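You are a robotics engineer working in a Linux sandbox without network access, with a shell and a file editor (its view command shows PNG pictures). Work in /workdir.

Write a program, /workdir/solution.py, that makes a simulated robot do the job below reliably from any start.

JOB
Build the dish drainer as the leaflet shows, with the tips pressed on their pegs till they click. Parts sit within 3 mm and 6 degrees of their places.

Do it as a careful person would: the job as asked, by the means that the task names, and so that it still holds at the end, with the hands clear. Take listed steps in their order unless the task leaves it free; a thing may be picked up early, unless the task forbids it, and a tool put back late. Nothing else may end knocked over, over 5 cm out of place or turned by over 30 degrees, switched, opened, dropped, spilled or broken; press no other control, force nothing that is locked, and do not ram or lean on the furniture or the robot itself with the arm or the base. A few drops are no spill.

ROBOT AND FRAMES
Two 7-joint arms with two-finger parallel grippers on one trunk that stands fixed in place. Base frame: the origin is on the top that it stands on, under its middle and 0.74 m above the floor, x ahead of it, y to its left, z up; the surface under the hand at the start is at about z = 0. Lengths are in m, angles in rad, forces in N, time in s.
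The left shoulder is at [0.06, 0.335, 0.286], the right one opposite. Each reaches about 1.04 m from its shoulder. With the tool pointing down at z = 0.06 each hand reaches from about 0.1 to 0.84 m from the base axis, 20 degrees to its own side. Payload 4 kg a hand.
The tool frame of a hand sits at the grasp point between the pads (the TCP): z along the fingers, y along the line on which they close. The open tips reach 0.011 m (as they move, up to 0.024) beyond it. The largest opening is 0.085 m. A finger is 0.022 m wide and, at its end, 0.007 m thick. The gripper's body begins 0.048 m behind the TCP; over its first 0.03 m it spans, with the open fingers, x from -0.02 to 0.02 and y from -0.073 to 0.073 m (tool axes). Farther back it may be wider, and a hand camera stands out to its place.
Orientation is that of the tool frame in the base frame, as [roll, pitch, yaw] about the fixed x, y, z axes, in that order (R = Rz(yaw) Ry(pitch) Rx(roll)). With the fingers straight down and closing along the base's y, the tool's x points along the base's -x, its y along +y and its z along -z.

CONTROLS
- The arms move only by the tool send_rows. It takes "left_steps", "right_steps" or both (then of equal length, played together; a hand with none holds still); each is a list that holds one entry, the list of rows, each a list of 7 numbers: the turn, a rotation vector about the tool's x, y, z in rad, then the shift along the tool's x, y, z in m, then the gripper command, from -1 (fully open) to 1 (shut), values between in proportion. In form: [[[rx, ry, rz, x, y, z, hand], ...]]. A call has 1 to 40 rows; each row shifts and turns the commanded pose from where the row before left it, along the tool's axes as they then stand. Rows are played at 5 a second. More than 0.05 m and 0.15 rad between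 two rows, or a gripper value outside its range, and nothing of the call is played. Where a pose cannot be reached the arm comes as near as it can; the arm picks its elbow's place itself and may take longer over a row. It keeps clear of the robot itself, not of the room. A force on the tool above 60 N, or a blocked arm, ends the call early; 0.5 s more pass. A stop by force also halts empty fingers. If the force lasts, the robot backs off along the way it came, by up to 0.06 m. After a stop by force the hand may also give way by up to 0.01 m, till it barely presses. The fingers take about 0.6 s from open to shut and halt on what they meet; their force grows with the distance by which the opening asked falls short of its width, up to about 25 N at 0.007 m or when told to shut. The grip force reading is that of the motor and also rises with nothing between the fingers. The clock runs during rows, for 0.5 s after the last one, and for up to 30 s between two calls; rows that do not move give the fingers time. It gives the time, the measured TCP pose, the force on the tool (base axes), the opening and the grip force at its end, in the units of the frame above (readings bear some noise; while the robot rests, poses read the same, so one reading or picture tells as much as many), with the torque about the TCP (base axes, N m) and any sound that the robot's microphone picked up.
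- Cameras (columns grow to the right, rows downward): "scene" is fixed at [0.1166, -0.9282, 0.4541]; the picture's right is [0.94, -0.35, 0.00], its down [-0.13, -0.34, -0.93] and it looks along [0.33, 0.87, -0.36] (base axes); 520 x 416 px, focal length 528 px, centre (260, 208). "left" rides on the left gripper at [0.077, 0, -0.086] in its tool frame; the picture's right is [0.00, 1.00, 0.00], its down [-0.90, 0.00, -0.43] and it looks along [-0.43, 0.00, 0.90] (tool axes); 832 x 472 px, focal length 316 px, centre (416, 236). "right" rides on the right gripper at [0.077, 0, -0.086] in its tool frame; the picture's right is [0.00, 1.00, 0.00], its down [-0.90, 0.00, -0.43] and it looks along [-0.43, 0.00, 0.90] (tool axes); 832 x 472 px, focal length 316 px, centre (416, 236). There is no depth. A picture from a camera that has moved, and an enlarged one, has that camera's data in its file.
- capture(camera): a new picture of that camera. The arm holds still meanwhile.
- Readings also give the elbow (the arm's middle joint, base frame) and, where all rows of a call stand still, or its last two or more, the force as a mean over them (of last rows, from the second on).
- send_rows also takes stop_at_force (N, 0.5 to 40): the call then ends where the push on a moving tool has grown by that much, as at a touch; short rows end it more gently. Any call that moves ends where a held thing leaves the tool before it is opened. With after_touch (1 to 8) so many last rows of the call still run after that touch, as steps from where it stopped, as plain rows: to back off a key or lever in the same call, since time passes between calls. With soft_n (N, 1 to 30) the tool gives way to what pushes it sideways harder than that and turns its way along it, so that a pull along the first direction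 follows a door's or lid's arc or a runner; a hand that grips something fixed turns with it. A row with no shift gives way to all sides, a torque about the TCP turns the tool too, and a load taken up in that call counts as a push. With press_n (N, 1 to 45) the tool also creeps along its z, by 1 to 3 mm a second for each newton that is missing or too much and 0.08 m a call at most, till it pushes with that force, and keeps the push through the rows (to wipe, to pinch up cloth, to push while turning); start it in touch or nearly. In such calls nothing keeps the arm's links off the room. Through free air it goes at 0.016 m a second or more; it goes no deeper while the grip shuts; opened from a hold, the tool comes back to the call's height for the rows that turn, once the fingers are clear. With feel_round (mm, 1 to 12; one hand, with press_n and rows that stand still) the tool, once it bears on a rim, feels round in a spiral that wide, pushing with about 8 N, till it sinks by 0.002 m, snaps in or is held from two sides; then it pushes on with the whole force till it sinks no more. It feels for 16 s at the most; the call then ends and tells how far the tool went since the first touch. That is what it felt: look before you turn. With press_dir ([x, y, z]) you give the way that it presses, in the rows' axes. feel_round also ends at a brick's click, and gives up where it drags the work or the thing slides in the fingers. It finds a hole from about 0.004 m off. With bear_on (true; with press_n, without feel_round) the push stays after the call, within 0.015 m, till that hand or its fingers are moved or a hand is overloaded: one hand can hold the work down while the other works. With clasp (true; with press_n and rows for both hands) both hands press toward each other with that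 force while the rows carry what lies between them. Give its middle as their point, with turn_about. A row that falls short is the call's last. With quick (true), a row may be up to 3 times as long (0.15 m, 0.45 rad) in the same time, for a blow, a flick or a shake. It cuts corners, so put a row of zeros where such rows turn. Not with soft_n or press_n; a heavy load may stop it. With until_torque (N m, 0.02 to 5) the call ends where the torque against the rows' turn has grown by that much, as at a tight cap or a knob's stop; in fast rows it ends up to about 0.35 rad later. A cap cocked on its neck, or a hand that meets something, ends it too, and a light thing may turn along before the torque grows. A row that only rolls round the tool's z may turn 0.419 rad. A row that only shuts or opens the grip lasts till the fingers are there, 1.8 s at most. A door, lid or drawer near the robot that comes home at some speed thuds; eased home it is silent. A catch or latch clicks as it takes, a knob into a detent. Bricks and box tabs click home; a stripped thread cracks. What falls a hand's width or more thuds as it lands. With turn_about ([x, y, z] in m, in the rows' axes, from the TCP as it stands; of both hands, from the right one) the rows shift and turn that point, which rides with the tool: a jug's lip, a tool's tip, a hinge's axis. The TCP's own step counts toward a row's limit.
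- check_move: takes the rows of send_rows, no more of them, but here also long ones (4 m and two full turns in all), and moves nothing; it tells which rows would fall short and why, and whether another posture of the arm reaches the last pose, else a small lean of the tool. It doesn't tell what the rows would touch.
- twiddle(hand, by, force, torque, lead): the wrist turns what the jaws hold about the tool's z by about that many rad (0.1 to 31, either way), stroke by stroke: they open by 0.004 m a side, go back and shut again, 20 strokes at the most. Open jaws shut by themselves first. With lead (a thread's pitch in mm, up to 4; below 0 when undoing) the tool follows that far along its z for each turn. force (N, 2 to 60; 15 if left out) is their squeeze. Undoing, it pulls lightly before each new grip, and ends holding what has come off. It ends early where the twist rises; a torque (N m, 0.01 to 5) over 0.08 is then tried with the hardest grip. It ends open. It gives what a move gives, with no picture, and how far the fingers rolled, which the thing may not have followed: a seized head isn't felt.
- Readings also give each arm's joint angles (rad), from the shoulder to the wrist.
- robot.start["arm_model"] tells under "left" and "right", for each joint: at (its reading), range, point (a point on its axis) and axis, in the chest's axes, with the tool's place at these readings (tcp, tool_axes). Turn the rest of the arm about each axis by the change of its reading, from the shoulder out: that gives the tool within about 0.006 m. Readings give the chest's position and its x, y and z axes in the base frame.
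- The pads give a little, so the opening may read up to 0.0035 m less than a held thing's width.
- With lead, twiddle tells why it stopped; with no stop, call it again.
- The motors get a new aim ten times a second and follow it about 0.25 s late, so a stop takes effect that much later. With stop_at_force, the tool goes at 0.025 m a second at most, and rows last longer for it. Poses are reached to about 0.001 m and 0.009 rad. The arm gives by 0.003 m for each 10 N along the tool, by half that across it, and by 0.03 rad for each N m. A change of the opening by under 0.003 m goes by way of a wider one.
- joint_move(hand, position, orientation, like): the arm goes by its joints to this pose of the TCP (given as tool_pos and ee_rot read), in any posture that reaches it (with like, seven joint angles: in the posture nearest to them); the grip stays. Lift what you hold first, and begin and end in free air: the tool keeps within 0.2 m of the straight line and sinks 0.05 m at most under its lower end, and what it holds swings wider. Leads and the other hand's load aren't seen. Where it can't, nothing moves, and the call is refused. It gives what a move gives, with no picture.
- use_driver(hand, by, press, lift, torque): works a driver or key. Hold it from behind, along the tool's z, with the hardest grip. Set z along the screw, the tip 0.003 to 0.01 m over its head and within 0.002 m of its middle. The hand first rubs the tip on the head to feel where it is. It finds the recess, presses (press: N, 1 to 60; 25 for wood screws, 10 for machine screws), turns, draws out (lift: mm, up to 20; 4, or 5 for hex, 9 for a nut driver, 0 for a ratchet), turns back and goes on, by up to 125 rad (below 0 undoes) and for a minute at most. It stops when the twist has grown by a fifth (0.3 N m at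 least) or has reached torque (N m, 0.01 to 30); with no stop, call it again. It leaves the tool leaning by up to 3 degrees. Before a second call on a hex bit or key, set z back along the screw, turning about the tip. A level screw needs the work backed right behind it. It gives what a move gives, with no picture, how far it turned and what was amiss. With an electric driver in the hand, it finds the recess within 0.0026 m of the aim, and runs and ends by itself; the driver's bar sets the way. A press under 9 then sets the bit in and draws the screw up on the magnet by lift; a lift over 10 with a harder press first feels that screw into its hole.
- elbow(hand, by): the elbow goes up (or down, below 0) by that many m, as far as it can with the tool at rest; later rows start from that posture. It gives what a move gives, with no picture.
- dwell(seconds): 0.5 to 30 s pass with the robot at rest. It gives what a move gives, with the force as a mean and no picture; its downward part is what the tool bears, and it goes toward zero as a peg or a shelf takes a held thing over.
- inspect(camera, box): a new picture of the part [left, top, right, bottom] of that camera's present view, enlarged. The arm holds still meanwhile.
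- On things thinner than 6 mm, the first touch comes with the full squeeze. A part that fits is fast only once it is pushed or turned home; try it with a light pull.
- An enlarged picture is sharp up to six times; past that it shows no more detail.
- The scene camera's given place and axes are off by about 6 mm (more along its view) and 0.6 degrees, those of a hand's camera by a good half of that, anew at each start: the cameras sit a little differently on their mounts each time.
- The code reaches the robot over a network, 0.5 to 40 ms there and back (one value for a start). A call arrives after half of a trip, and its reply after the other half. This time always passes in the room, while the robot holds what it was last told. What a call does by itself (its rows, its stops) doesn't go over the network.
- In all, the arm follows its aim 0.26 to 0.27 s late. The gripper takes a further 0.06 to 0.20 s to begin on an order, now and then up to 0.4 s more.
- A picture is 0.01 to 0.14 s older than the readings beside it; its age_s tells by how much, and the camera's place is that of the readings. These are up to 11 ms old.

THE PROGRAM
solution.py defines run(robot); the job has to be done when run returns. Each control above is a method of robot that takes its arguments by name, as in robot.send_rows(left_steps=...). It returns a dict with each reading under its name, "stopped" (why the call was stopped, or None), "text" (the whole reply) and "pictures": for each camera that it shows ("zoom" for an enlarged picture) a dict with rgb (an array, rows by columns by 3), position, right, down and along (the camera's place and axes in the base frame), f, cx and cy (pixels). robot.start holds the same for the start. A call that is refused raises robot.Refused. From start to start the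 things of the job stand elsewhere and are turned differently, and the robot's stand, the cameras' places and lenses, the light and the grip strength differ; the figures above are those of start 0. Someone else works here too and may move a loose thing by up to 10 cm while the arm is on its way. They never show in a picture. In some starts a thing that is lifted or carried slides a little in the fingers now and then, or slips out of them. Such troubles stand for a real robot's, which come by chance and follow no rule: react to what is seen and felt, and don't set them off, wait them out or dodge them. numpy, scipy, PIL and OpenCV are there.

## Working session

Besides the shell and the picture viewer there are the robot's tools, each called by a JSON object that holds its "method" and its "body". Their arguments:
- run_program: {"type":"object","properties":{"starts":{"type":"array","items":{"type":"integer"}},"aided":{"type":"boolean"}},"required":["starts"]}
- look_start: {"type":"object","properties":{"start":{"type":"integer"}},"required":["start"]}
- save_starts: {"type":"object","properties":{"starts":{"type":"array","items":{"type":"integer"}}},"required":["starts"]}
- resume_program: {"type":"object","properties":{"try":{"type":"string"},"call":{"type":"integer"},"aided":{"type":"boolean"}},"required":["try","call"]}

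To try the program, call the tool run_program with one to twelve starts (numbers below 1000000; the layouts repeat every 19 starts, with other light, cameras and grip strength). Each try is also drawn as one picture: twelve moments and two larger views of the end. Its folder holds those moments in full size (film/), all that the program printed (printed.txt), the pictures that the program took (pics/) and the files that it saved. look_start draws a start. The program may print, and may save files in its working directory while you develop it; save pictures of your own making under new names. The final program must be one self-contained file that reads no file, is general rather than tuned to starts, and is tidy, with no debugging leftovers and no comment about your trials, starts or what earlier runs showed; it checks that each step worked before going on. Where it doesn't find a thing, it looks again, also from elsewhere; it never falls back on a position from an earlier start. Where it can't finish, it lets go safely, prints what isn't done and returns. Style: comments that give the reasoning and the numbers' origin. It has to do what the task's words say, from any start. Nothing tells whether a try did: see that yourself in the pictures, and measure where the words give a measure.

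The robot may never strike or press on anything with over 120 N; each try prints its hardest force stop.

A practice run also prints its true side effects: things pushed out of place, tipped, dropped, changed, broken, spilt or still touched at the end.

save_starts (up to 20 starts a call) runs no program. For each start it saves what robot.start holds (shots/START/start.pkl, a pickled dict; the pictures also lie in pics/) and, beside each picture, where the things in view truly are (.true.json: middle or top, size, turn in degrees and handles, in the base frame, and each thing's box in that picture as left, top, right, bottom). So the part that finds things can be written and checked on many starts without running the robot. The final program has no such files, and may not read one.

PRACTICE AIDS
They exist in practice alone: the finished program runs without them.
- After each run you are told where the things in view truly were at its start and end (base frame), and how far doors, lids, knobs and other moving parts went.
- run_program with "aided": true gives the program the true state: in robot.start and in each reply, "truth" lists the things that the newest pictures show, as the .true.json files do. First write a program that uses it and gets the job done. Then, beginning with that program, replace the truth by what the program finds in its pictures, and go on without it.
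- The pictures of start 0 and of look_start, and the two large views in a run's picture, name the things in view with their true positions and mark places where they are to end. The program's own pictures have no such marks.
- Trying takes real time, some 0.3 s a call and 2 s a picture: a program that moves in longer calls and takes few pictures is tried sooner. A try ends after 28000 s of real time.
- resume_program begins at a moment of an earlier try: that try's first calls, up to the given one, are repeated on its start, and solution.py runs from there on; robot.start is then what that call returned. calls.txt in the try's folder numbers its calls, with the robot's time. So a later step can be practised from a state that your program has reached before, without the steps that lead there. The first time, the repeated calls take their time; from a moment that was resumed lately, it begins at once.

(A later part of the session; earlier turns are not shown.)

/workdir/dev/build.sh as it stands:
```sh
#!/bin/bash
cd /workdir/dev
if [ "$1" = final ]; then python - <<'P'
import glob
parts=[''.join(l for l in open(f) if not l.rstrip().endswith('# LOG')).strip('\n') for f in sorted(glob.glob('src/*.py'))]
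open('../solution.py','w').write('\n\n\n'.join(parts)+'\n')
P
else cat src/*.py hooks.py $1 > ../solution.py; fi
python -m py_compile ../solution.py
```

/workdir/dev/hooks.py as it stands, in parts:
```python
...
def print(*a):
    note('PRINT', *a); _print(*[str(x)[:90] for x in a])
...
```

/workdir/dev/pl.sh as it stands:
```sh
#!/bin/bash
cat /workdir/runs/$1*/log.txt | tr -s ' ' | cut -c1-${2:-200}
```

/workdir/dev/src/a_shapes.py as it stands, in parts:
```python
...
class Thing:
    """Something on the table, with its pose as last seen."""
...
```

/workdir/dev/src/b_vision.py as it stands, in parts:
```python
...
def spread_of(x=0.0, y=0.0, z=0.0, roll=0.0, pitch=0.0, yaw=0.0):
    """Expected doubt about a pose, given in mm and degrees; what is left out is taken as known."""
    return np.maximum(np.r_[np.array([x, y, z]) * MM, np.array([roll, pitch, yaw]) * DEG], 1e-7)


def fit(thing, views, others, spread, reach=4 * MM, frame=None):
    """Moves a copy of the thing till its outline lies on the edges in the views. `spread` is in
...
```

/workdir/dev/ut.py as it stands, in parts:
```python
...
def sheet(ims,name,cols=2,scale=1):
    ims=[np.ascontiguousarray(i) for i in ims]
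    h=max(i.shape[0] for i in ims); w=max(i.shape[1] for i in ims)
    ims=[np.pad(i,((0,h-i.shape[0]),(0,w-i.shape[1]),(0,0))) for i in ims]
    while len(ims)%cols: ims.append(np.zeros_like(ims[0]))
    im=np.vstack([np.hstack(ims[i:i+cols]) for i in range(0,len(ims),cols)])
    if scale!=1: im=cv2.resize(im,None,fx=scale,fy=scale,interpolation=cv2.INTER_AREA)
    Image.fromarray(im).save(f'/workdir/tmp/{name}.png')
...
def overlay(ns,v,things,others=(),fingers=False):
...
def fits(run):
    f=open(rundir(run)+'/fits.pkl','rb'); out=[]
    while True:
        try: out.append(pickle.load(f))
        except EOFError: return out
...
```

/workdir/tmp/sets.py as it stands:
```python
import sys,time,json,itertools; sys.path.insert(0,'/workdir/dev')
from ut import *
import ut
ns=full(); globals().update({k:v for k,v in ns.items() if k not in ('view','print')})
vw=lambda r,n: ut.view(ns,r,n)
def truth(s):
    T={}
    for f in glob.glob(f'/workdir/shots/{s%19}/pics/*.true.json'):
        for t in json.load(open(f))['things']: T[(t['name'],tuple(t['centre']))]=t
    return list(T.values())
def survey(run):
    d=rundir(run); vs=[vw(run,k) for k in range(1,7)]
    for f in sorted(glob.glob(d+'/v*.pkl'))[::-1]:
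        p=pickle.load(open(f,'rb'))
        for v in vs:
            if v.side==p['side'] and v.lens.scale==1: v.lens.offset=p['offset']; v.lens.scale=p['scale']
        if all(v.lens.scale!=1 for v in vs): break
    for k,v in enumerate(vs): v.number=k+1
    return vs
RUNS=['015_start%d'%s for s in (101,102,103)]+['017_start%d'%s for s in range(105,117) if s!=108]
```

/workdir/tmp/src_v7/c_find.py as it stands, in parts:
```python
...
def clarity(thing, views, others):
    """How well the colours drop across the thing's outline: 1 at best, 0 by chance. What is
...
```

{"method": "run_program", "body": {"starts": [165,166,167,168,169,170,172,173]}}

```text
start 165: the program ran to its end; ended at 1374 s after 790 calls; force stops 0; side effects: none; picture: runs/024_start165/film.png
truly, at the start (base frame, m): drainer rail middle [0.264, -0.072, 0.011], turned 93.0 degrees; drainer rail middle [0.185, -0.234, 0.011], turned -87.0 degrees; tall plate hoop middle [0.427, 0.129, 0.064], turned -98.0 degrees; tall plate hoop middle [0.386, 0.135, 0.064], turned -98.0 degrees; tall plate hoop middle [0.469, 0.123, 0.064], turned -98.0 degrees; low plate hoop middle [0.343, 0.141, 0.046], turned -98.0 degrees; low plate hoop middle [0.301, 0.147, 0.046], turned -98.0 degrees; glass peg middle [0.356, -0.428, 0.058], turned 94.0 degrees; glass peg middle [0.401, -0.425, 0.058], turned 94.0 degrees; glass peg middle [0.445, -0.422, 0.058], turned 94.0 degrees; cutlery cup middle [0.434, -0.559, 0.04], turned -134.0 degrees; cup divider middle [0.491, -0.418, 0.054], turned -86.0 degrees; cup divider middle [0.535, -0.415, 0.054], turned -86.0 degrees; peg tip middle [0.246, -0.595, 0.01], turned 73.0 degrees; peg tip middle [0.212, -0.487, 0.01], turned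 2.0 degrees; peg tip middle [0.253, -0.206, 0.01], turned 88.0 degrees
truly, at the end (base frame, m): drainer rail middle [0.465, -0.112, 0.019], turned 90.0 degrees; drainer rail middle [0.365, -0.113, 0.019], turned -90.0 degrees; tall plate hoop middle [0.414, -0.076, 0.064], turned 1.0 degrees; tall plate hoop middle [0.416, -0.044, 0.064], turned 1.0 degrees; tall plate hoop middle [0.414, -0.112, 0.064], turned -179.0 degrees; low plate hoop middle [0.414, -0.185, 0.046], turned -179.0 degrees; low plate hoop middle [0.414, -0.15, 0.046], turned 1.0 degrees; glass peg middle [0.353, -0.246, 0.058], turned 119.0 degrees; glass peg middle [0.415, -0.246, 0.058], turned 120.0 degrees; glass peg middle [0.477, -0.246, 0.058], turned 119.0 degrees; cutlery cup middle [0.415, -0.305, 0.048], turned -90.0 degrees; cup divider middle [0.436, -0.305, 0.058], turned -90.0 degrees; cup divider middle [0.395, -0.306, 0.058], turned -90.0 degrees; peg tip middle [0.477, -0.246, 0.105], turned 147.0 degrees; peg tip middle [0.353, -0.246, 0.105], turned 153.0 degrees; peg tip middle [0.415, -0.246, 0.105], turned 151.0 degrees
hoop 4: it slipped out of the fingers
hoop 4: it is not between the fingers
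hoop 4: it is not between the fingers
hoop 3: it slipped out of the fingers
hoop 2: it slipped out of the fingers
hoop 1: it slipped out of the fingers
hoop 5: it slipped out of the fingers
done: rail 1 rail 2 hoop 4 hoop 3 hoop 2 hoop 1 hoop 5 peg 1 peg 2 peg 3 tip 1 tip 2 tip 3 cup divider 1 divider 2

start 166: the program ran to its end; ended at 897 s after 547 calls; force stops 0; side effects: none; picture: runs/024_start166/film.png
truly, at the start (base frame, m): drainer rail middle [0.224, 0.1, 0.011], turned 111.0 degrees; drainer rail middle [0.183, -0.193, 0.011], turned -115.0 degrees; tall plate hoop middle [0.397, 0.323, 0.064], turned -81.0 degrees; tall plate hoop middle [0.355, 0.317, 0.064], turned -81.0 degrees; tall plate hoop middle [0.438, 0.33, 0.064], turned -81.0 degrees; low plate hoop middle [0.312, 0.31, 0.046], turned -81.0 degrees; low plate hoop middle [0.271, 0.303, 0.046], turned -81.0 degrees; glass peg middle [0.356, -0.199, 0.058], turned 86.0 degrees; glass peg middle [0.401, -0.203, 0.058], turned 86.0 degrees; glass peg middle [0.446, -0.206, 0.058], turned 86.0 degrees; cutlery cup middle [0.601, -0.317, 0.04], turned 87.0 degrees; cup divider middle [0.491, -0.21, 0.054], turned -94.0 degrees; cup divider middle [0.535, -0.213, 0.054], turned -94.0 degrees; peg tip middle [0.366, -0.342, 0.01], turned 73.0 degrees; peg tip middle [0.444, -0.353, 0.01], turned -137.0 degrees; peg tip middle [0.459, -0.303, 0.01], turned -41.0 degrees
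truly, at the end (base frame, m): drainer rail middle [0.224, 0.1, 0.011], turned 111.0 degrees; drainer rail middle [0.183, -0.193, 0.011], turned -115.0 degrees; tall plate hoop middle [0.397, 0.323, 0.064], turned -81.0 degrees; tall plate hoop middle [0.355, 0.317, 0.064], turned -81.0 degrees; tall plate hoop middle [0.438, 0.33, 0.064], turned -81.0 degrees; low plate hoop middle [0.312, 0.31, 0.046], turned -81.0 degrees; low plate hoop middle [0.271, 0.303, 0.046], turned -81.0 degrees; glass peg middle [0.415, -0.161, 0.007], turned -85.0 degrees; glass peg middle [0.477, -0.046, 0.058], turned 90.0 degrees; glass peg middle [0.415, -0.046, 0.058], turned 105.0 degrees; cutlery cup middle [0.416, -0.104, 0.048], turned 90.0 degrees; cup divider middle [0.437, -0.103, 0.058], turned -90.0 degrees; cup divider middle [0.395, -0.103, 0.058], turned -90.0 degrees; peg tip middle [0.366, -0.342, 0.01], turned 73.0 degrees; peg tip middle [0.477, -0.046, 0.105], turned 41.0 degrees; peg tip middle [0.415, -0.046, 0.105], turned -33.0 degrees
peg 1: it slipped out of the fingers
peg 2: it slipped out of the fingers
peg 3: there is none that a hand can get at
peg 3: there is none that a hand can get at
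tip 1: it slipped out of the fingers
tip 2: it slipped out of the fingers
done: peg 1 peg 2 tip 1 tip 2 cup divider 1 divider 2

start 167: the program ran to its end; ended at 1069 s after 612 calls; force stops 0; side effects: none; picture: runs/024_start167/film.png
truly, at the start (base frame, m): drainer rail middle [0.207, -0.06, 0.011], turned -42.0 degrees; tall plate hoop middle [0.482, 0.348, 0.064], turned -94.0 degrees; tall plate hoop middle [0.44, 0.351, 0.064], turned -94.0 degrees; tall plate hoop middle [0.524, 0.345, 0.064], turned -94.0 degrees; low plate hoop middle [0.397, 0.354, 0.046], turned -94.0 degrees; low plate hoop middle [0.355, 0.356, 0.046], turned -94.0 degrees; glass peg middle [0.317, -0.202, 0.058], turned 79.0 degrees; glass peg middle [0.361, -0.21, 0.058], turned 79.0 degrees; glass peg middle [0.405, -0.219, 0.058], turned 79.0 degrees; cutlery cup middle [0.542, -0.387, 0.04], turned 42.0 degrees; cup divider middle [0.45, -0.227, 0.054], turned -101.0 degrees; cup divider middle [0.493, -0.235, 0.054], turned -101.0 degrees; peg tip middle [0.299, -0.32, 0.01], turned 5.0 degrees; peg tip middle [0.38, -0.343, 0.01], turned -122.0 degrees; peg tip middle [0.261, -0.377, 0.01], turned -28.0 degrees; peg holder middle [0.403, -0.218, 0.015], turned -101.0 degrees
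truly, at the end (base frame, m): drainer rail middle [0.207, -0.06, 0.011], turned -42.0 degrees; tall plate hoop middle [0.482, 0.348, 0.064], turned -94.0 degrees; tall plate hoop middle [0.44, 0.351, 0.064], turned -94.0 degrees; tall plate hoop middle [0.524, 0.345, 0.064], turned -94.0 degrees; low plate hoop middle [0.397, 0.354, 0.046], turned -94.0 degrees; low plate hoop middle [0.355, 0.356, 0.046], turned -94.0 degrees; glass peg middle [0.353, -0.046, 0.058], turned 90.0 degrees; glass peg middle [0.415, -0.046, 0.058], turned 106.0 degrees; glass peg middle [0.477, -0.046, 0.058], turned 90.0 degrees; cutlery cup middle [0.416, -0.106, 0.048], turned -90.0 degrees; cup divider middle [0.438, -0.107, 0.058], turned -90.0 degrees; cup divider middle [0.395, -0.105, 0.058], turned 90.0 degrees; peg tip middle [0.415, -0.046, 0.105], turned 125.0 degrees; peg tip middle [0.477, -0.046, 0.105], turned -78.0 degrees; peg tip middle [0.353, -0.046, 0.105], turned 137.0 degrees; filter housing middle [0.365, 0.6, 0.059], turned 90.0 degrees
cup: it slipped out of the fingers
divider 1: it slipped out of the fingers
divider 2: it is not where it was
divider 2: it slipped out of the fingers
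done: peg 1 peg 2 peg 3 tip 1 tip 2 tip 3 cup divider 1 divider 2

start 168: the program ran to its end; ended at 2004 s after 1026 calls; force stops 0; side effects: none; picture: runs/024_start168/film.png
truly, at the start (base frame, m): drainer rail middle [0.196, 0.13, 0.011], turned -41.0 degrees; drainer rail middle [0.121, -0.152, 0.011], turned 44.0 degrees; tall plate hoop middle [0.442, 0.407, 0.064], turned -84.0 degrees; tall plate hoop middle [0.4, 0.403, 0.064], turned -84.0 degrees; tall plate hoop middle [0.484, 0.411, 0.064], turned -84.0 degrees; low plate hoop middle [0.357, 0.399, 0.046], turned -84.0 degrees; low plate hoop middle [0.315, 0.394, 0.046], turned -84.0 degrees; glass peg middle [0.367, -0.105, 0.058], turned 87.0 degrees; glass peg middle [0.412, -0.107, 0.058], turned 87.0 degrees; glass peg middle [0.457, -0.109, 0.058], turned 87.0 degrees; cutlery cup middle [0.393, -0.264, 0.04], turned 170.0 degrees; cup divider middle [0.502, -0.111, 0.054], turned -93.0 degrees; cup divider middle [0.546, -0.112, 0.054], turned -93.0 degrees; peg tip middle [0.313, -0.082, 0.01], turned -42.0 degrees; peg tip middle [0.29, -0.27, 0.01], turned -41.0 degrees; dish drainer leaflet middle [0.643, 0.166, 0.133], turned -85.0 degrees
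truly, at the end (base frame, m): drainer rail middle [0.365, 0.187, 0.019], turned -90.0 degrees; drainer rail middle [0.465, 0.189, 0.019], turned 90.0 degrees; tall plate hoop middle [0.415, 0.224, 0.064], turned -179.0 degrees; tall plate hoop middle [0.415, 0.188, 0.064], turned -179.0 degrees; tall plate hoop middle [0.416, 0.26, 0.064], turned 1.0 degrees; low plate hoop middle [0.415, 0.116, 0.046], turned 2.0 degrees; low plate hoop middle [0.415, 0.152, 0.046], turned 1.0 degrees; glass peg middle [0.415, 0.054, 0.058], turned 90.0 degrees; glass peg middle [0.353, 0.055, 0.058], turned 120.0 degrees; glass peg middle [0.477, 0.054, 0.058], turned 105.0 degrees; cutlery cup middle [0.393, -0.264, 0.04], turned 170.0 degrees; cup divider middle [0.502, -0.111, 0.054], turned -92.0 degrees; cup divider middle [0.545, -0.112, 0.054], turned -92.0 degrees; peg tip middle [0.477, 0.054, 0.105], turned -148.0 degrees; peg tip middle [0.415, 0.054, 0.105], turned -26.0 degrees; peg tip middle [0.29, -0.27, 0.01], turned -41.0 degrees
rail 1: it slipped out of the fingers
hoop 4: it slipped out of the fingers
hoop 3: it slipped out of the fingers
hoop 2: it slipped out of the fingers
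hoop 1: it slipped out of the fingers
hoop 1: the fingers met something on their way to it
hoop 1: the fingers did not shut on it
hoop 1: the fingers did not shut on it
hoop 1: the fingers did not shut on it
hoop 1: the fingers did not shut on it
hoop 1: the fingers did not shut on it
hoop 1: it slipped out of the fingers
hoop 5: it slipped out of the fingers
time limit
done: rail 1 rail 2 hoop 4 hoop 3 hoop 2 hoop 1 hoop 5 peg 1 peg 2 peg 3 tip 1 tip 2

start 169: the program ran to its end; ended at 1183 s after 742 calls; force stops 0; side effects: none; picture: runs/024_start169/film.png
truly, at the start (base frame, m): drainer rail middle [0.191, -0.207, 0.011], turned -125.0 degrees; tall plate hoop middle [0.459, 0.281, 0.064], turned -117.0 degrees; tall plate hoop middle [0.422, 0.301, 0.064], turned -117.0 degrees; tall plate hoop middle [0.496, 0.262, 0.064], turned -117.0 degrees; low plate hoop middle [0.383, 0.321, 0.046], turned -117.0 degrees; low plate hoop middle [0.346, 0.34, 0.046], turned -117.0 degrees; glass peg middle [0.312, -0.256, 0.058], turned 91.0 degrees; glass peg middle [0.357, -0.256, 0.058], turned 91.0 degrees; glass peg middle [0.402, -0.255, 0.058], turned 91.0 degrees; cutlery cup middle [0.531, -0.364, 0.04], turned 69.0 degrees; cup divider middle [0.447, -0.255, 0.054], turned -89.0 degrees; cup divider middle [0.491, -0.254, 0.054], turned -89.0 degrees; peg tip middle [0.365, -0.319, 0.01], turned 81.0 degrees; peg tip middle [0.353, -0.386, 0.01], turned 124.0 degrees; peg tip middle [0.47, -0.447, 0.01], turned 165.0 degrees; drainer base middle [0.415, -0.02, 0.015], turned -90.0 degrees
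truly, at the end (base frame, m): drainer rail middle [0.15, 0.073, 0.011], turned 53.0 degrees; drainer rail middle [0.191, -0.207, 0.011], turned -125.0 degrees; tall plate hoop middle [0.459, 0.281, 0.064], turned -117.0 degrees; tall plate hoop middle [0.422, 0.301, 0.064], turned -117.0 degrees; tall plate hoop middle [0.496, 0.262, 0.064], turned -117.0 degrees; low plate hoop middle [0.383, 0.321, 0.046], turned -117.0 degrees; low plate hoop middle [0.346, 0.34, 0.046], turned -117.0 degrees; glass peg middle [0.353, -0.096, 0.058], turned 98.0 degrees; glass peg middle [0.415, -0.096, 0.058], turned 114.0 degrees; glass peg middle [0.477, -0.096, 0.058], turned 147.0 degrees; cutlery cup middle [0.416, -0.154, 0.048], turned 90.0 degrees; cup divider middle [0.437, -0.154, 0.058], turned -90.0 degrees; cup divider middle [0.395, -0.154, 0.058], turned -90.0 degrees; peg tip middle [0.417, -0.119, 0.019], turned -38.0 degrees; peg tip middle [0.415, -0.096, 0.105], turned -176.0 degrees; peg tip middle [0.477, -0.096, 0.105], turned 27.0 degrees
peg 1: it slipped out of the fingers
peg 2: it slipped out of the fingers
peg 3: it slipped out of the fingers
tip 1: it slipped out of the fingers
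tip 2: it slipped out of the fingers
tip 3: it slipped out of the fingers
tip 3: the tip that is missing was not found
tip 3: the tip that is missing was not found
done: peg 1 peg 2 peg 3 tip 1 tip 2 cup divider 1 divider 2

start 170: the program ran to its end; ended at 782 s after 461 calls; force stops 0; side effects: none; picture: runs/024_start170/film.png
truly, at the start (base frame, m): drainer rail middle [0.18, 0.127, 0.011], turned -33.0 degrees; drainer rail middle [0.156, -0.087, 0.011], turned 161.0 degrees; tall plate hoop middle [0.392, 0.299, 0.064], turned -88.0 degrees; tall plate hoop middle [0.35, 0.297, 0.064], turned -88.0 degrees; tall plate hoop middle [0.434, 0.301, 0.064], turned -88.0 degrees; low plate hoop middle [0.306, 0.296, 0.046], turned -88.0 degrees; low plate hoop middle [0.264, 0.294, 0.046], turned -88.0 degrees; glass peg middle [0.29, -0.265, 0.058], turned 73.0 degrees; glass peg middle [0.333, -0.278, 0.058], turned 73.0 degrees; glass peg middle [0.377, -0.291, 0.058], turned 73.0 degrees; cutlery cup middle [0.484, -0.454, 0.04], turned 132.0 degrees; cup divider middle [0.42, -0.305, 0.054], turned -107.0 degrees; cup divider middle [0.462, -0.317, 0.054], turned -107.0 degrees; peg tip middle [0.269, -0.418, 0.01], turned 115.0 degrees; peg tip middle [0.601, -0.282, 0.01], turned -62.0 degrees; dish drainer leaflet middle [0.649, -0.04, 0.133], turned -90.0 degrees
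truly, at the end (base frame, m): drainer rail middle [0.18, 0.127, 0.011], turned -33.0 degrees; drainer rail middle [0.156, -0.087, 0.011], turned 161.0 degrees; tall plate hoop middle [0.392, 0.299, 0.064], turned -88.0 degrees; tall plate hoop middle [0.35, 0.297, 0.064], turned -88.0 degrees; tall plate hoop middle [0.434, 0.301, 0.064], turned -88.0 degrees; low plate hoop middle [0.306, 0.296, 0.046], turned -88.0 degrees; low plate hoop middle [0.264, 0.294, 0.046], turned -88.0 degrees; glass peg middle [0.353, -0.096, 0.058], turned 166.0 degrees; glass peg middle [0.415, -0.096, 0.058], turned 90.0 degrees; glass peg middle [0.477, -0.096, 0.058], turned 92.0 degrees; cutlery cup middle [0.416, -0.156, 0.048], turned 90.0 degrees; cup divider middle [0.395, -0.155, 0.058], turned -90.0 degrees; cup divider middle [0.437, -0.155, 0.058], turned -91.0 degrees; peg tip middle [0.415, -0.096, 0.105], turned -96.0 degrees; peg tip middle [0.477, -0.096, 0.105], turned -44.0 degrees; peg tip middle [0.353, -0.096, 0.105], turned -140.0 degrees
cup: it slipped out of the fingers
divider 1: it slipped out of the fingers
divider 2: it slipped out of the fingers
done: peg 1 peg 2 peg 3 tip 1 tip 2 tip 3 cup divider 1 divider 2

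start 172: the program ran to its end; ended at 1021 s after 613 calls; force stops 0; side effects: none; picture: runs/024_start172/film.png
truly, at the start (base frame, m): drainer rail middle [0.256, 0.112, 0.011], turned -104.0 degrees; drainer rail middle [0.161, -0.093, 0.011], turned -88.0 degrees; tall plate hoop middle [0.46, 0.34, 0.064], turned -83.0 degrees; tall plate hoop middle [0.418, 0.335, 0.064], turned -83.0 degrees; tall plate hoop middle [0.502, 0.345, 0.064], turned -83.0 degrees; low plate hoop middle [0.375, 0.33, 0.046], turned -83.0 degrees; low plate hoop middle [0.333, 0.326, 0.046], turned -83.0 degrees; glass peg middle [0.34, -0.228, 0.058], turned 77.0 degrees; glass peg middle [0.384, -0.238, 0.058], turned 77.0 degrees; glass peg middle [0.428, -0.248, 0.058], turned 77.0 degrees; cutlery cup middle [0.267, -0.102, 0.04], turned 4.0 degrees; cup divider middle [0.472, -0.258, 0.054], turned -103.0 degrees; cup divider middle [0.515, -0.268, 0.054], turned -103.0 degrees; peg tip middle [0.289, -0.337, 0.01], turned -123.0 degrees; peg tip middle [0.243, -0.288, 0.01], turned -174.0 degrees; peg tip middle [0.644, -0.364, 0.01], turned 156.0 degrees
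truly, at the end (base frame, m): drainer rail middle [0.256, 0.112, 0.011], turned -104.0 degrees; drainer rail middle [0.161, -0.093, 0.011], turned -88.0 degrees; tall plate hoop middle [0.46, 0.34, 0.064], turned -83.0 degrees; tall plate hoop middle [0.418, 0.335, 0.064], turned -83.0 degrees; tall plate hoop middle [0.502, 0.345, 0.064], turned -83.0 degrees; low plate hoop middle [0.375, 0.33, 0.046], turned -83.0 degrees; low plate hoop middle [0.333, 0.326, 0.046], turned -83.0 degrees; glass peg middle [0.354, -0.046, 0.058], turned 29.0 degrees; glass peg middle [0.478, -0.045, 0.058], turned -12.0 degrees; glass peg middle [0.416, -0.046, 0.058], turned 94.0 degrees; cutlery cup middle [0.417, -0.104, 0.048], turned -90.0 degrees; cup divider middle [0.438, -0.103, 0.058], turned -90.0 degrees; cup divider middle [0.397, -0.103, 0.058], turned -90.0 degrees; peg tip middle [0.415, -0.046, 0.105], turned -33.0 degrees; peg tip middle [0.354, -0.046, 0.105], turned 34.0 degrees; peg tip middle [0.478, -0.045, 0.105], turned 86.0 degrees
peg 1: it slipped out of the fingers
peg 2: it slipped out of the fingers
peg 3: it slipped out of the fingers
tip 1: it slipped out of the fingers
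tip 2: it slipped out of the fingers
tip 3: it slipped out of the fingers
done: peg 1 peg 2 peg 3 tip 1 tip 2 tip 3 cup divider 1 divider 2

start 173: the program ran to its end; ended at 862 s after 515 calls; force stops 0; side effects: none; picture: runs/024_start173/film.png
truly, at the start (base frame, m): drainer rail middle [0.156, -0.121, 0.011], turned -72.0 degrees; tall plate hoop middle [0.454, 0.335, 0.064], turned -88.0 degrees; tall plate hoop middle [0.412, 0.334, 0.064], turned -88.0 degrees; tall plate hoop middle [0.496, 0.336, 0.064], turned -88.0 degrees; low plate hoop middle [0.369, 0.333, 0.046], turned -88.0 degrees; low plate hoop middle [0.327, 0.331, 0.046], turned -88.0 degrees; glass peg middle [0.337, -0.21, 0.058], turned 90.0 degrees; glass peg middle [0.382, -0.21, 0.058], turned 90.0 degrees; glass peg middle [0.427, -0.21, 0.058], turned 90.0 degrees; cutlery cup middle [0.378, -0.407, 0.04], turned 52.0 degrees; cup divider middle [0.472, -0.21, 0.054], turned -90.0 degrees; cup divider middle [0.516, -0.21, 0.054], turned -90.0 degrees; peg tip middle [0.159, -0.288, 0.01], turned 68.0 degrees; peg tip middle [0.408, -0.278, 0.01], turned -35.0 degrees; peg tip middle [0.497, -0.305, 0.01], turned -126.0 degrees; peg holder middle [0.425, -0.21, 0.015], turned -90.0 degrees
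truly, at the end (base frame, m): drainer rail middle [0.186, 0.156, 0.011], turned 69.0 degrees; drainer rail middle [0.156, -0.121, 0.011], turned -72.0 degrees; tall plate hoop middle [0.454, 0.335, 0.064], turned -88.0 degrees; tall plate hoop middle [0.412, 0.334, 0.064], turned -88.0 degrees; tall plate hoop middle [0.496, 0.336, 0.064], turned -88.0 degrees; low plate hoop middle [0.369, 0.333, 0.046], turned -88.0 degrees; glass peg middle [0.353, -0.046, 0.058], turned 105.0 degrees; glass peg middle [0.415, -0.046, 0.058], turned 120.0 degrees; glass peg middle [0.477, -0.046, 0.058], turned 105.0 degrees; cutlery cup middle [0.416, -0.106, 0.048], turned 90.0 degrees; cup divider middle [0.437, -0.106, 0.058], turned -90.0 degrees; cup divider middle [0.395, -0.106, 0.058], turned 90.0 degrees; peg tip middle [0.353, -0.046, 0.105], turned -157.0 degrees; peg tip middle [0.477, -0.046, 0.105], turned -6.0 degrees; peg tip middle [0.415, -0.046, 0.105], turned -50.0 degrees; filter spout middle [0.502, 0.594, 0.101], turned -65.0 degrees
cup: it slipped out of the fingers
divider 1: it slipped out of the fingers
divider 2: it is not where it was
solution.py:1905: UserWarning: Gimbal lock detected. Setting third angle to zero since it is not possible to uniquely determine all angles.
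  value, thing = settle_on(kind, poses[:1] + (closer or [poses])[0], views, self.things())
divider 2: it slipped out of the fingers
done: peg 1 peg 2 peg 3 tip 1 tip 2 tip 3 cup divider 1 divider 2
```

```bash
cd /workdir; dev/build.sh; dev/pl.sh 024_start166 150 | awk '/^peg 1/{p=1} /^tip 1/{p=0} p' | grep -v 'there?\|drainer\|base\|sink' | head -60; echo; dev/pl.sh 024_start169 150 | awk '/^tip 3/{p=1} /^cup/{p=0} p' | head -50
```

```text
peg 1
 grip right cost 0.01 site [ 0. 0. 85.] 24.0 0.0 [ 356.31 -199.3 100.66 -180. 0. 115.42] [476.98 -46.13 101.24 180. 0. 119.95] 98.1
 holder [-1.61 -0.12 0.01] 1.0 0.34 
 pre-pick [ 0.53 -0.02 0.06 0. 0. 0.01]
 closed 11.8 37.9 [ 0.2 0.1 -0.7] [ 0.59 -0.71 -0.83]
 holder [-0.06 -0.08 -0. ] 0.98 0.34 
 LET FALL at row 3 of 17
 DROPPED !! [476.31 -45.88 69.84 -0.32 0. -59.97] 0.0 139.5
PRINT peg 1: it slipped out of the fingers
CHECKPOINT 69 trouble real 157
 settle peg [476.86 -49.1 67.63 1.38 -1.21 -60.03] 0.08 -0.05 low 67.37 False [19, 20, 21]
 settle peg [474.31 -49.42 0. 0. -0. -60.01] 0.14 -0.03 low 0.0 True [19, 20, 21]
 settle peg [474.67 -48.89 8.5 0. -0. -60.01] 0.18 -0.02 low 8.5 True [19, 20, 21]
 settle peg [ 356.52 -199.58 8.51 0.02 -0.05 33.97] 0.99 0.97 low 8.5 False [22, 23, 24]
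 settle peg [ 356.48 -199.63 0. 0. -0. 33.78] 0.76 0.64 low 0.0 False [22, 23, 24]
 settle peg [ 356.49 -199.63 8.5 0. -0. 33.75] 1.04 0.97 low 8.5 False [22, 23, 24]
 grip right cost 0.01 site [ 0. 0. 85.] 24.0 0.0 [ 399.52 -203.13 100.67 180. 0. 115.42] [476.98 -46.79 101.25 180. 0. 119.96] 171.2
 holder [-0.06 -0.13 -0.02] 1.0 0.35 
 pre-pick [ 1.12 1.49 0.06 0. 0. -0.02]
 closed 12.1 37.8 [-0.2 0. 0.7] [ 0.96 0.6 -0.83]
 holder [ 0.08 -0.13 0.03] 0.96 0.35 
 held [-0.29 -0.43 0.24 -0.12 -0.74 -0.01] 0.7 0.12 29 
 held [-0.07 -0. 0.63 0.1 -0.08 -0.02] 0.75 0.12 30 
 placed peg 1 [-0.7 0.17 0.09 0.05 -0.02 -0. ] miss 0.73 1.0 0.08 
CHECKPOINT 115 peg 2 real 215
peg 2
 grip right cost 0.02 site [ 0. 0. 85.] 24.0 0.0 [ 356.51 -199.91 101.19 180. -0. 108.75] [415.22 -46.59 101.25 180. 0. 134.85] 201.2
 holder [ 0.11 0. -0.04] 1.0 0.37 
 pre-pick [-0.09 0.13 -0.01 0. -0. -0.04]
 closed 11.8 37.3 [0.2 0.8 0. ] [ 0.3 -0.02 -0.28]
 holder [-0.13 0.06 0.04] 0.96 0.37 
 LET FALL at row 1 of 11
 DROPPED !! [415.75 -47.06 69.59 -0.09 -0.11 -45.24] 0.0 216.9
PRINT peg 2: it slipped out of the fingers
CHECKPOINT 130 trouble real 236
 settle peg [411.31 -44.78 57.48 -2.28 3.45 -45.19] 0.08 -0.04 low 56.9 False [36, 37, 38]
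 settle peg [415.16 -45.57 0. -0. 0. -45.13] 0.07 -0.03 low 0.0 True [36, 37, 38]
 settle peg [414.99 -45.55 8.5 -0. 0. -45.13] 0.17 -0.04 low 8.5 True [36, 37, 38]
 settle peg [ 366.14 -158.04 9.92 -179.82 -87.64 -8.12] 0.79 0.69 low -0.06 False [39, 40, 41]
 settle peg [ 366.29 -157.88 9.13 108.45 -84.08 63.58] 0.72 0.66 low 0.0 False [39, 40, 41]
 settle peg [ 366.94 -156.25 17.63 108.45 -84.08 63.86] 0.34 0.38 low 8.5 False [39, 40, 41]
 grip right cost 0.02 site [ 0. 0. 85.] 24.0 0.0 [ 444.26 -206.99 100.66 180. 0. 115.43] [415.22 -46.59 101.25 180. 0. 134.85] 248.2
 holder [ 0.11 0.25 -0.03] 1.0 0.39 
 pre-pick [ 0.99 1.88 0.07 0. 0. -0.03]
 closed 12.0 37.7 [-0.8 -0.1 -0.4] [-0.78 -0.62 0.46]
 holder [-0.25 -0.33 0.04] 1.0 0.39 
 held [ 0.18 -0.02 0.15 -0.25 -0.99 -0. ] 0.86 0.11 46 
 held [ 0.16 -0.16 0.41 0.23 0.34 -0.01] 0.84 0.12 47 
 placed peg 2 [-0.45 -0.07 0.07 0.05 0. 0. ] miss 0.46 1.0 0.08 
CHECKPOINT 176 peg 3 real 310
peg 3
 shove !! left [ 348.48 -158.86 25.08 -180. 0. -95. ] [ 384.34 -161.99 25.08 -180. 0. -95. ]
 shoved to [ 348.3 -159.3 32.6 -179.98 -0.29 -95. ] [-0.3 1.3 0.8]
 settle peg [ 365.69 -158.01 10.27 -180. -86.64 -7.94] 0.82 0.96 low -1.41 False [49, 50, 51]
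 settle peg [ 365.5 -157.82 9.14 108.47 -84.08 63.31] 0.89 0.94 low 0.0 False [49, 50, 51]
 settle peg [ 365.81 -157. 17.64 108.47 -84.08 63.48] 0.57 0.72 low 8.5 False [49, 50, 51]
 settle peg [ 365.86 -158.08 9.94 179.95 -87.67 -7.94] 0.8 0.64 low 0.0 False [52, 53, 54]
 settle peg [ 366.02 -158.09 9.13 108.45 -84.08 63.62] 0.74 0.63 low 0.0 False [52, 53, 54]
 settle peg [ 366.63 -156.22 17.63 108.45 -84.08 63.79] 0.36 0.35 low 8.5 False [52, 53, 54]
 shove !! left [ 348.19 -158.94 25.07 180. 0. 85. ] [ 384.05 -162.07 25.07 180. 0. 85. ]

tip 3
 grip right cost 1.05 site [ 0. 0. 12.] 33.0 0.0 [ 397.59 -259.46 54.25 -179.08 -2.08 44.98] [ 352.52 -97.02 120.66 -180. 0. 119.54] 749.9
 pre-pick [ 0.36 0.13 -0.07 0. -0. -0. ]
 there? [ 0.14 0.12 -0.07 0.61 -0.66 -0.06] 1.0 0.86 0.06 105 
 there? [-0.28 -0.05 0.34 0.72 -0.12 -0.06] 0.99 0.88 0.05 106 
 closed 20.9 45.0 [ 0. -0.8 -0.1] [ 0.08 -0. -0.46]
 LET FALL at row 7 of 21
 heard thud
 DROPPED !! [352.65 -96.81 149.23 0.09 0. -60.6 ] 0.0 770.9
PRINT tip 3: it slipped out of the fingers
CHECKPOINT 474 trouble real 820
 there? [-0.2 0.55 0.18 -0.1 1.45 0.02] 0.96 0.9 1.16 109 
 there? [ 0.46 0.32 0.25 0.67 -0.05 -0.29] 0.89 0.94 2.03 107 
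 settle tip [350.07 -93.94 158.71 -2.34 1.71 -60.65] 0.18 0.01 low 158.18 False [107, 108, 109]
 settle tip [350.57 -94. 0. -0. 0. -60.61] 0.05 -0.01 low -0.0 True [107, 108, 109]
 settle tip [350.57 -94. 8.5 -0. 0. -60.61] 0.05 -0.04 low 8.5 True [107, 108, 109]
 settle tip [ 407.77 -113.8 18.34 166.12 88.73 135.17] 0.52 0.51 low 7.56 False [110, 111, 112]
 settle tip [ 406.65 -113.23 10.42 -90.02 85.51 -121.23] 0.19 0.08 low 0.0 False [110, 111, 112]
 settle tip [ 407.81 -114.41 18.92 -90.02 85.51 -120.77] 0.49 0.52 low 8.5 False [110, 111, 112]
 settle tip [ 407.34 -114.76 19.09 175.19 87.59 146.11] 0.47 0.51 low 8.01 False [119, 120, 121]
 settle tip [ 406.42 -114.37 10.42 -90.04 85.51 -119.83] 0.24 0.13 low 0.0 False [119, 120, 121]
 settle tip [ 407.61 -114.86 18.92 -90.04 85.51 -119.92] 0.52 0.51 low 8.5 False [119, 120, 121]
 settle tip [ 407.81 -116.07 21.7 168.76 87.48 137.51] 0.48 0.54 low 10.6 False [129, 130, 131]
 settle tip [ 406.3 -115.09 10.42 -90.05 85.51 -121.71] 0.28 0.1 low 0.0 False [129, 130, 131]
 settle tip [ 407.7 -114.36 18.92 -90.05 85.51 -120.68] 0.5 0.45 low 8.5 False [129, 130, 131]
PRINT tip 3: the tip that is missing was not found
CHECKPOINT 567 trouble real 947
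 there? [ 0.74 0.55 0.01 -0.12 0.31 0.01] 0.92 0.91 0.36 134 
 there? [ 0.25 0.24 0.34 0.73 -0.02 -0.3 ] 0.88 0.93 2.05 134 
 there? [-0.34 -0.74 -0.13 0.16 -0.08 -0.19] 0.93 0.69 0.74 132 
 settle tip [415.1 -20.89 -7.88 0. -0. -89.98] 0.0 0.0 low -7.88 False [132, 133, 134]
 settle tip [415.1 -20.89 0. 0. 0. -89.98] 0.05 -0.0 low 0.0 False [132, 133, 134]
 settle tip [415.1 -20.89 8.5 0. 0. -89.98] 0.05 -0.01 low 8.5 False [132, 133, 134]
 settle tip [ 407.54 -114.01 18.93 173.28 88.07 143.23] 0.54 0.55 low 7.97 False [135, 136, 137]
 settle tip [ 406.24 -113.85 10.42 -90.03 85.51 -120.61] 0.26 0.1 low 0.0 False [135, 136, 137]
 settle tip [ 407.73 -114.22 18.92 -90.03 85.51 -120.65] 0.54 0.52 low 8.5 False [135, 136, 137]
 by joints !! [ 1.42 0.03 1.5 1.78 0.43 1.34 -1.59]
 settle tip [ 407.78 -113.94 18.62 169.61 89.33 136.76] 0.49 0.51 low 7.99 False [144, 145, 146]
 settle tip [ 406.75 -113.19 10.42 -90.01 85.51 -123.43] 0.35 0.11 low 0.0 False [144, 145, 146]
 settle tip [ 407.75 -114.2 18.92 -90.01 85.51 -122.69] 0.5 0.51 low 8.5 False [144, 145, 146]
 settle tip [ 408.11 -113.38 19.08 173.77 88.09 140.25] 0.5 0.58 low 8.13 False [154, 155, 156]
 settle tip [ 406.89 -112.53 10.42 -90.03 85.51 -123.58] 0.38 0.12 low -0.0 False [154, 155, 156]
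 settle tip [ 408.04 -113.44 18.92 -90.03 85.51 -123.31] 0.54 0.58 low 8.5 False [154, 155, 156]
PRINT tip 3: the tip that is missing was not found
CHECKPOINT 660 trouble real 1073
CHECKPOINT 660 cup real 1073
```

```bash
cd /workdir; dev/pl.sh 024_start168 150 | awk '/^hoop 1/{p=1} /^hoop 5/{p=0} p' | grep -v 'drainer\|base\|sink\|outline\|CHECK' | head -90; dev/pl.sh 024_start165 120 | grep 'placed hoop'
```

```text
hoop 1
 grip left cost 0.21 site [ 0. 0. 105.] 24.0 0.0 [481.98 410.99 122.67 179.64 0. -83.8 ] [415.14 259.96 123.27 180. 0. 0.98] 888.7
 holder [ 2.2 0.17 -0.04] 0.9 0.43 
 pre-pick [ 0.11 -0.71 0.1 1.29 0. -0.46]
 there? [-0.31 0.07 0.15 0.03 0.17 -0.05] 0.94 0.96 0.31 108 
 there? [-0.55 0.11 -0.12 0.13 0.15 0.08] 0.92 0.77 0.32 109 
 closed 12.2 23.2 [ 0.4 -0.3 0.7] [ 0.06 0.15 -0.12]
 holder [0.18 0.12 0.08] 0.94 0.41 
 there? [ 0.02 -0.01 -0.01 -0.3 -0.72 0. ] 0.95 0.52 0.41 110 
 LET FALL at row 6 of 20
 DROPPED !! [ 415.25 259.88 72.03 -0.09 0. -179.2 ] 0.0 914.9
PRINT hoop 1: it slipped out of the fingers
 by joints !! [ 1.18 0.57 1.83 1.83 -0.55 1.49 -1.14]
 there? [-0.32 -1.74 -0.17 -0.29 -0.93 -0.05] 0.95 0.95 1.47 111 
 settle tall hoop [ 423.86 262.5 71.03 0.21 6.53 -176.78] 0.25 0.08 low 65.4 False [111, 112, 113]
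 settle tall hoop [ 419.04 260.93 -0.19 0. 0.01 -178.74] 0.22 -0.06 low -0.0 True [111, 112, 113]
 settle tall hoop [ 416.99 263.38 8.31 0. 0.01 -176.5 ] 0.17 -0.06 low 8.5 True [111, 112, 113]
 settle tall hoop [ 560.88 -0.19 39.52 90.16 44.67 -175.46] 0.69 0.87 low 1.19 False [114, 115, 116]
 settle tall hoop [ 565.51 2.37 30.77 90. 33.82 -173.67] 0.45 0.58 low 0.0 True [114, 115, 116]
 settle tall hoop [ 559.11 0.16 39.27 90. 33.82 -175.85] 0.52 0.56 low 8.5 True [114, 115, 116]
 leads to hand
 grip right cost 12.65 site [-50. 0. 70.] 13.0 0.0 [ 590.92 72.46 94.69 -180. -0.11 -85.57] [448.41 -56.22 226.72 165.33 45. -90. ] 964.6
 pre-pick [ 0.1 0.07 0.7 0.58 -0.59 -0. ]
 there? [-0.3 -1.12 0.13 -0.58 0.26 -0.57] 0.69 0.62 0.57 117 
 blocked !! [-0.69 0.4 23.13]
PRINT hoop 1: the fingers met something on their way to it
 there? [-0.15 -1.09 0.24 0.07 1.67 0.03] 0.92 0.88 1.21 118 
 there? [ 0.23 0.28 0.01 -0.09 0.1 -0.01] 0.85 0.83 0.27 120 
 settle tall hoop [ 561.47 0.12 39.38 90.59 44.04 -175.28] 0.71 0.89 low 0.95 False [118, 119, 120]
 settle tall hoop [ 563.9 0.35 30.77 90. 33.81 -175.32] 0.58 0.74 low 0.0 True [118, 119, 120]
 settle tall hoop [ 562.53 0.45 39.27 90. 33.81 -175.6 ] 0.59 0.78 low 8.5 False [118, 119, 120]
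 settle tall hoop [ 561.16 -0.14 39.67 90.22 44.37 -175.57] 0.66 0.85 low 1.45 False [121, 122, 123]
 settle tall hoop [ 566.19 2.33 30.77 90. 33.81 -173.61] 0.42 0.59 low 0.0 True [121, 122, 123]
 settle tall hoop [ 559.81 0.05 39.27 90. 33.81 -175.57] 0.49 0.56 low 8.5 True [121, 122, 123]
 leads to hand
 grip right cost 14.95 site [-50. 0. 50.] 18.0 0.0 [580.5 49.16 92.75 144.04 12.39 85.54] [ 453.63 -56.14 194.94 -172.35 -30.16 92.79] 1047.8
 pre-pick [ 1.15 -0.65 -0.15 -0.25 0.26 -0. ]
 there? [-0.03 0.33 0.05 0.09 0.02 -0.36] 0.9 0.94 0.56 124 
 there? [ 0.08 -2.48 0.28 0.16 0.14 2.61] 0.88 0.85 0.59 125 
 closed 0.1 18.8 [-0.9 0.7 0.7] [-0.03 0.19 -1.58]
PRINT hoop 1: the fingers did not shut on it
 there? [ 0.01 -1.04 0.18 -0.1 1.32 0.01] 0.92 0.9 1.21 128 
 there? [ 0.17 0.28 0. -0.08 0.08 -0.01] 0.85 0.79 0.26 126 
 settle tall hoop [ 560.63 -0.31 39.46 91.82 44.75 -174.5 ] 0.56 0.91 low -0.79 False [126, 127, 128]
 settle tall hoop [ 561. 0.15 30.78 90.01 33.82 -175.39] 0.67 0.62 low 0.0 True [126, 127, 128]
 settle tall hoop [ 560.37 0.03 39.28 90.01 33.82 -177.07] 0.57 0.77 low 8.5 False [126, 127, 128]
 settle tall hoop [ 561.24 -0.31 35.35 90.45 42.08 -175.48] 0.55 0.95 low -1.68 False [129, 130, 131]
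 settle tall hoop [ 563.98 0.34 30.74 90. 33.78 -172.61] 0.53 0.49 low 0.0 True [129, 130, 131]
 settle tall hoop [ 560.69 -0. 39.24 90. 33.78 -177.25] 0.5 0.72 low 8.5 False [129, 130, 131]
 leads to hand
 grip right cost 15.71 site [-50. 0. 70.] 18.0 0.0 [580.51 69.17 88.39 144.01 12.57 85.47] [ 452.75 -42.09 209.17 -174.22 -30.09 92.11] 1140.3
 pre-pick [-1.13 -0.68 1.03 -0.32 0.36 -0. ]
 there? [ 0.13 -1.07 -0.71 0.26 0.12 1.16] 0.85 0.95 0.55 132 
 there? [ 0.29 -1.68 -0.44 0.02 0.03 1.91] 0.88 0.9 0.55 133 
 closed 0.1 18.4 [ 0. -1.8 0.1] [-0.14 0.14 1.86]
PRINT hoop 1: the fingers did not shut on it
 there? [-0.27 -0.89 0.32 0.13 1.79 -0.01] 0.91 0.88 1.21 136 
 there? [ 0.38 0.42 0.01 -0.11 0.11 -0.01] 0.86 0.83 0.26 134 
 settle tall hoop [ 562.89 -0.09 35.17 90.45 41.57 -175.19] 0.63 0.95 low -1.53 False [134, 135, 136]
 settle tall hoop [ 563.51 0.08 30.74 90. 33.77 -174.16] 0.61 0.61 low 0.0 True [134, 135, 136]
 settle tall hoop [ 562.2 -0.05 39.24 90. 33.77 -175.58] 0.59 0.76 low 8.5 False [134, 135, 136]
 settle tall hoop [ 563.02 0.11 39.12 92.24 41.48 -173.82] 0.54 0.91 low 0.34 False [137, 138, 139]
 settle tall hoop [ 564.61 0.13 30.75 90.01 33.77 -172.84] 0.55 0.54 low 0.0 True [137, 138, 139]
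 settle tall hoop [ 560.58 0.14 39.25 90.01 33.77 -177.81] 0.49 0.67 low 8.5 False [137, 138, 139]
 leads to hand
 grip right cost 15.87 site [-50. 0. 61.] 18.0 0.0 [582.7 61.99 88.76 143.8 13.9 85.9 ] [ 452.52 -48.47 202.82 -174.69 -30.08 91.94] 1231.9
 pre-pick [ 0.75 0.06 0.64 0.09 -0.1 0. ]
 there? [ 1.06 -2.39 -0.52 -0.66 -0.62 1.31] 0.89 0.95 0.55 140 
 there? [ 0.93 -3.1 -0.38 -0.93 -0.46 1.89] 0.87 0.84 0.57 141 
 closed 0.1 18.7 [-0.5 -0.4 0.6] [-0.29 0.68 -0.68]
PRINT hoop 1: the fingers did not shut on it
 there? [-0.11 -1.03 0.22 0. 1.55 0.02] 0.92 0.91 1.21 144 
 there? [ 0.12 0.28 0.01 -0.08 0.09 -0.01] 0.85 0.83 0.26 142 
 settle tall hoop [ 563.4 0.24 33.24 90.03 40.23 -175.58] 0.64 0.95 low -2.08 False [142, 143, 144]
 settle tall hoop [ 564.25 0.2 30.73 90. 33.76 -175.14] 0.7 0.89 low -0.0 True [142, 143, 144]
 settle tall hoop [ 562.94 -0.03 39.23 90. 33.76 -175.51] 0.6 0.72 low 8.5 False [142, 143, 144]
 settle tall hoop [ 562.38 -0.49 34.23 90.7 40.15 -175.38] 0.59 0.95 low -1.85 False [145, 146, 147]
 settle tall hoop [ 564.15 0.23 30.73 90. 33.76 -174.7 ] 0.53 0.79 low 0.0 True [145, 146, 147]
 settle tall hoop [ 561.85 -0.55 39.23 90. 33.76 -176.92] 0.45 0.64 low 8.5 False [145, 146, 147]
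 leads to hand
 grip right cost 16.52 site [-50. 0. 50.] 18.0 0.0 [584.27 49.28 86.12 143.98 12.77 85.41] [ 452. -56.29 195.08 -175.79 -30.05 91.54] 1320.7
 pre-pick [-1.12 -0.66 0.95 -0.34 0.4 -0.01]
 there? [ 0.14 -1.02 -0.39 0.1 -0.01 1.09] 0.87 0.94 0.58 148 
 there? [ 0.38 -1.57 -0.26 0.03 0.1 1.61] 0.88 0.85 0.59 149 
 closed 0.0 18.7 [0. 0.8 0.4] [ 0.38 -0.22 0.98]
PRINT hoop 1: the fingers did not shut on it
 there? [-0.13 -1.36 0.25 0.16 1.85 0. ] 0.94 0.89 1.21 152 
 there? [ 0.06 0.2 0.02 -0.09 0.09 -0.01] 0.83 0.81 0.27 150 
 settle tall hoop [ 566.54 -0.79 32.1 89.67 39.33 -174.03] 0.59 0.95 low -2.57 False [150, 151, 152]
 settle tall hoop [ 566.86 -0.72 30.73 90. 33.76 -173.81] 0.65 0.89 low 0.0 True [150, 151, 152]
 placed hoop 4 [ 0.24 -0.44 0.32 0.24 0.2 0.98] miss 0.86 0.89 0.28 
 placed hoop 3 [-0.02 0.35 -0.16 -0.11 -0.38 1.34] miss 0.67 0.96 0.31 
 placed hoop 2 [-0.03 -0.27 0.04 0.02 0.36 0.5 ] miss 0.4 0.88 0.3 
 placed hoop 1 [-0.93 -0.11 -0.56 -0.03 -0.56 0.86] miss 1.54 0.93 0.31 
 placed hoop 5 [ 0.33 -0.3 0.27 -1.81 0.26 0.3 ] miss 1.98 0.88 0.28 
```

```bash
cd /workdir/tmp; cat > t54.py <<'E'
from sets import *
ims=[]
r='024_start169'; F=[f for f in fits(r) if f['kind']=='tip' and f['views']==[110,111,112]]
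t=Thing('tip',F[-1]['result'][0]); oth=[Thing(*o) for o in F[-1]['others'] if o[0] not in ('robot','hand')]
for n in (110,111,112):
    v=vw(r,n); im=overlay(ns,v,[t],oth); ims.append(cv2.resize(im,(532,302),interpolation=cv2.INTER_AREA))
    print(n, fit(t,[v],oth,spread_of(.1,.1,.1))[1:], clarity(t,[v],oth))
r='024_start166'
for n in (52,53,54):
    v=vw(r,n); ims.append(cv2.resize(v.rgb.astype(np.uint8),(532,302),interpolation=cv2.INTER_AREA))
sheet(ims,'a',3)
E
python t54.py
```

```text
110 (np.float64(0.7777777777777773), np.float64(0.07560000000000004)) 0.765675088907254
111 (0.0, np.float64(0.021599999999999998)) 0.0799071164208445
112 (np.float64(0.17187500000000003), np.float64(0.0768)) 0.3143975844653408
```

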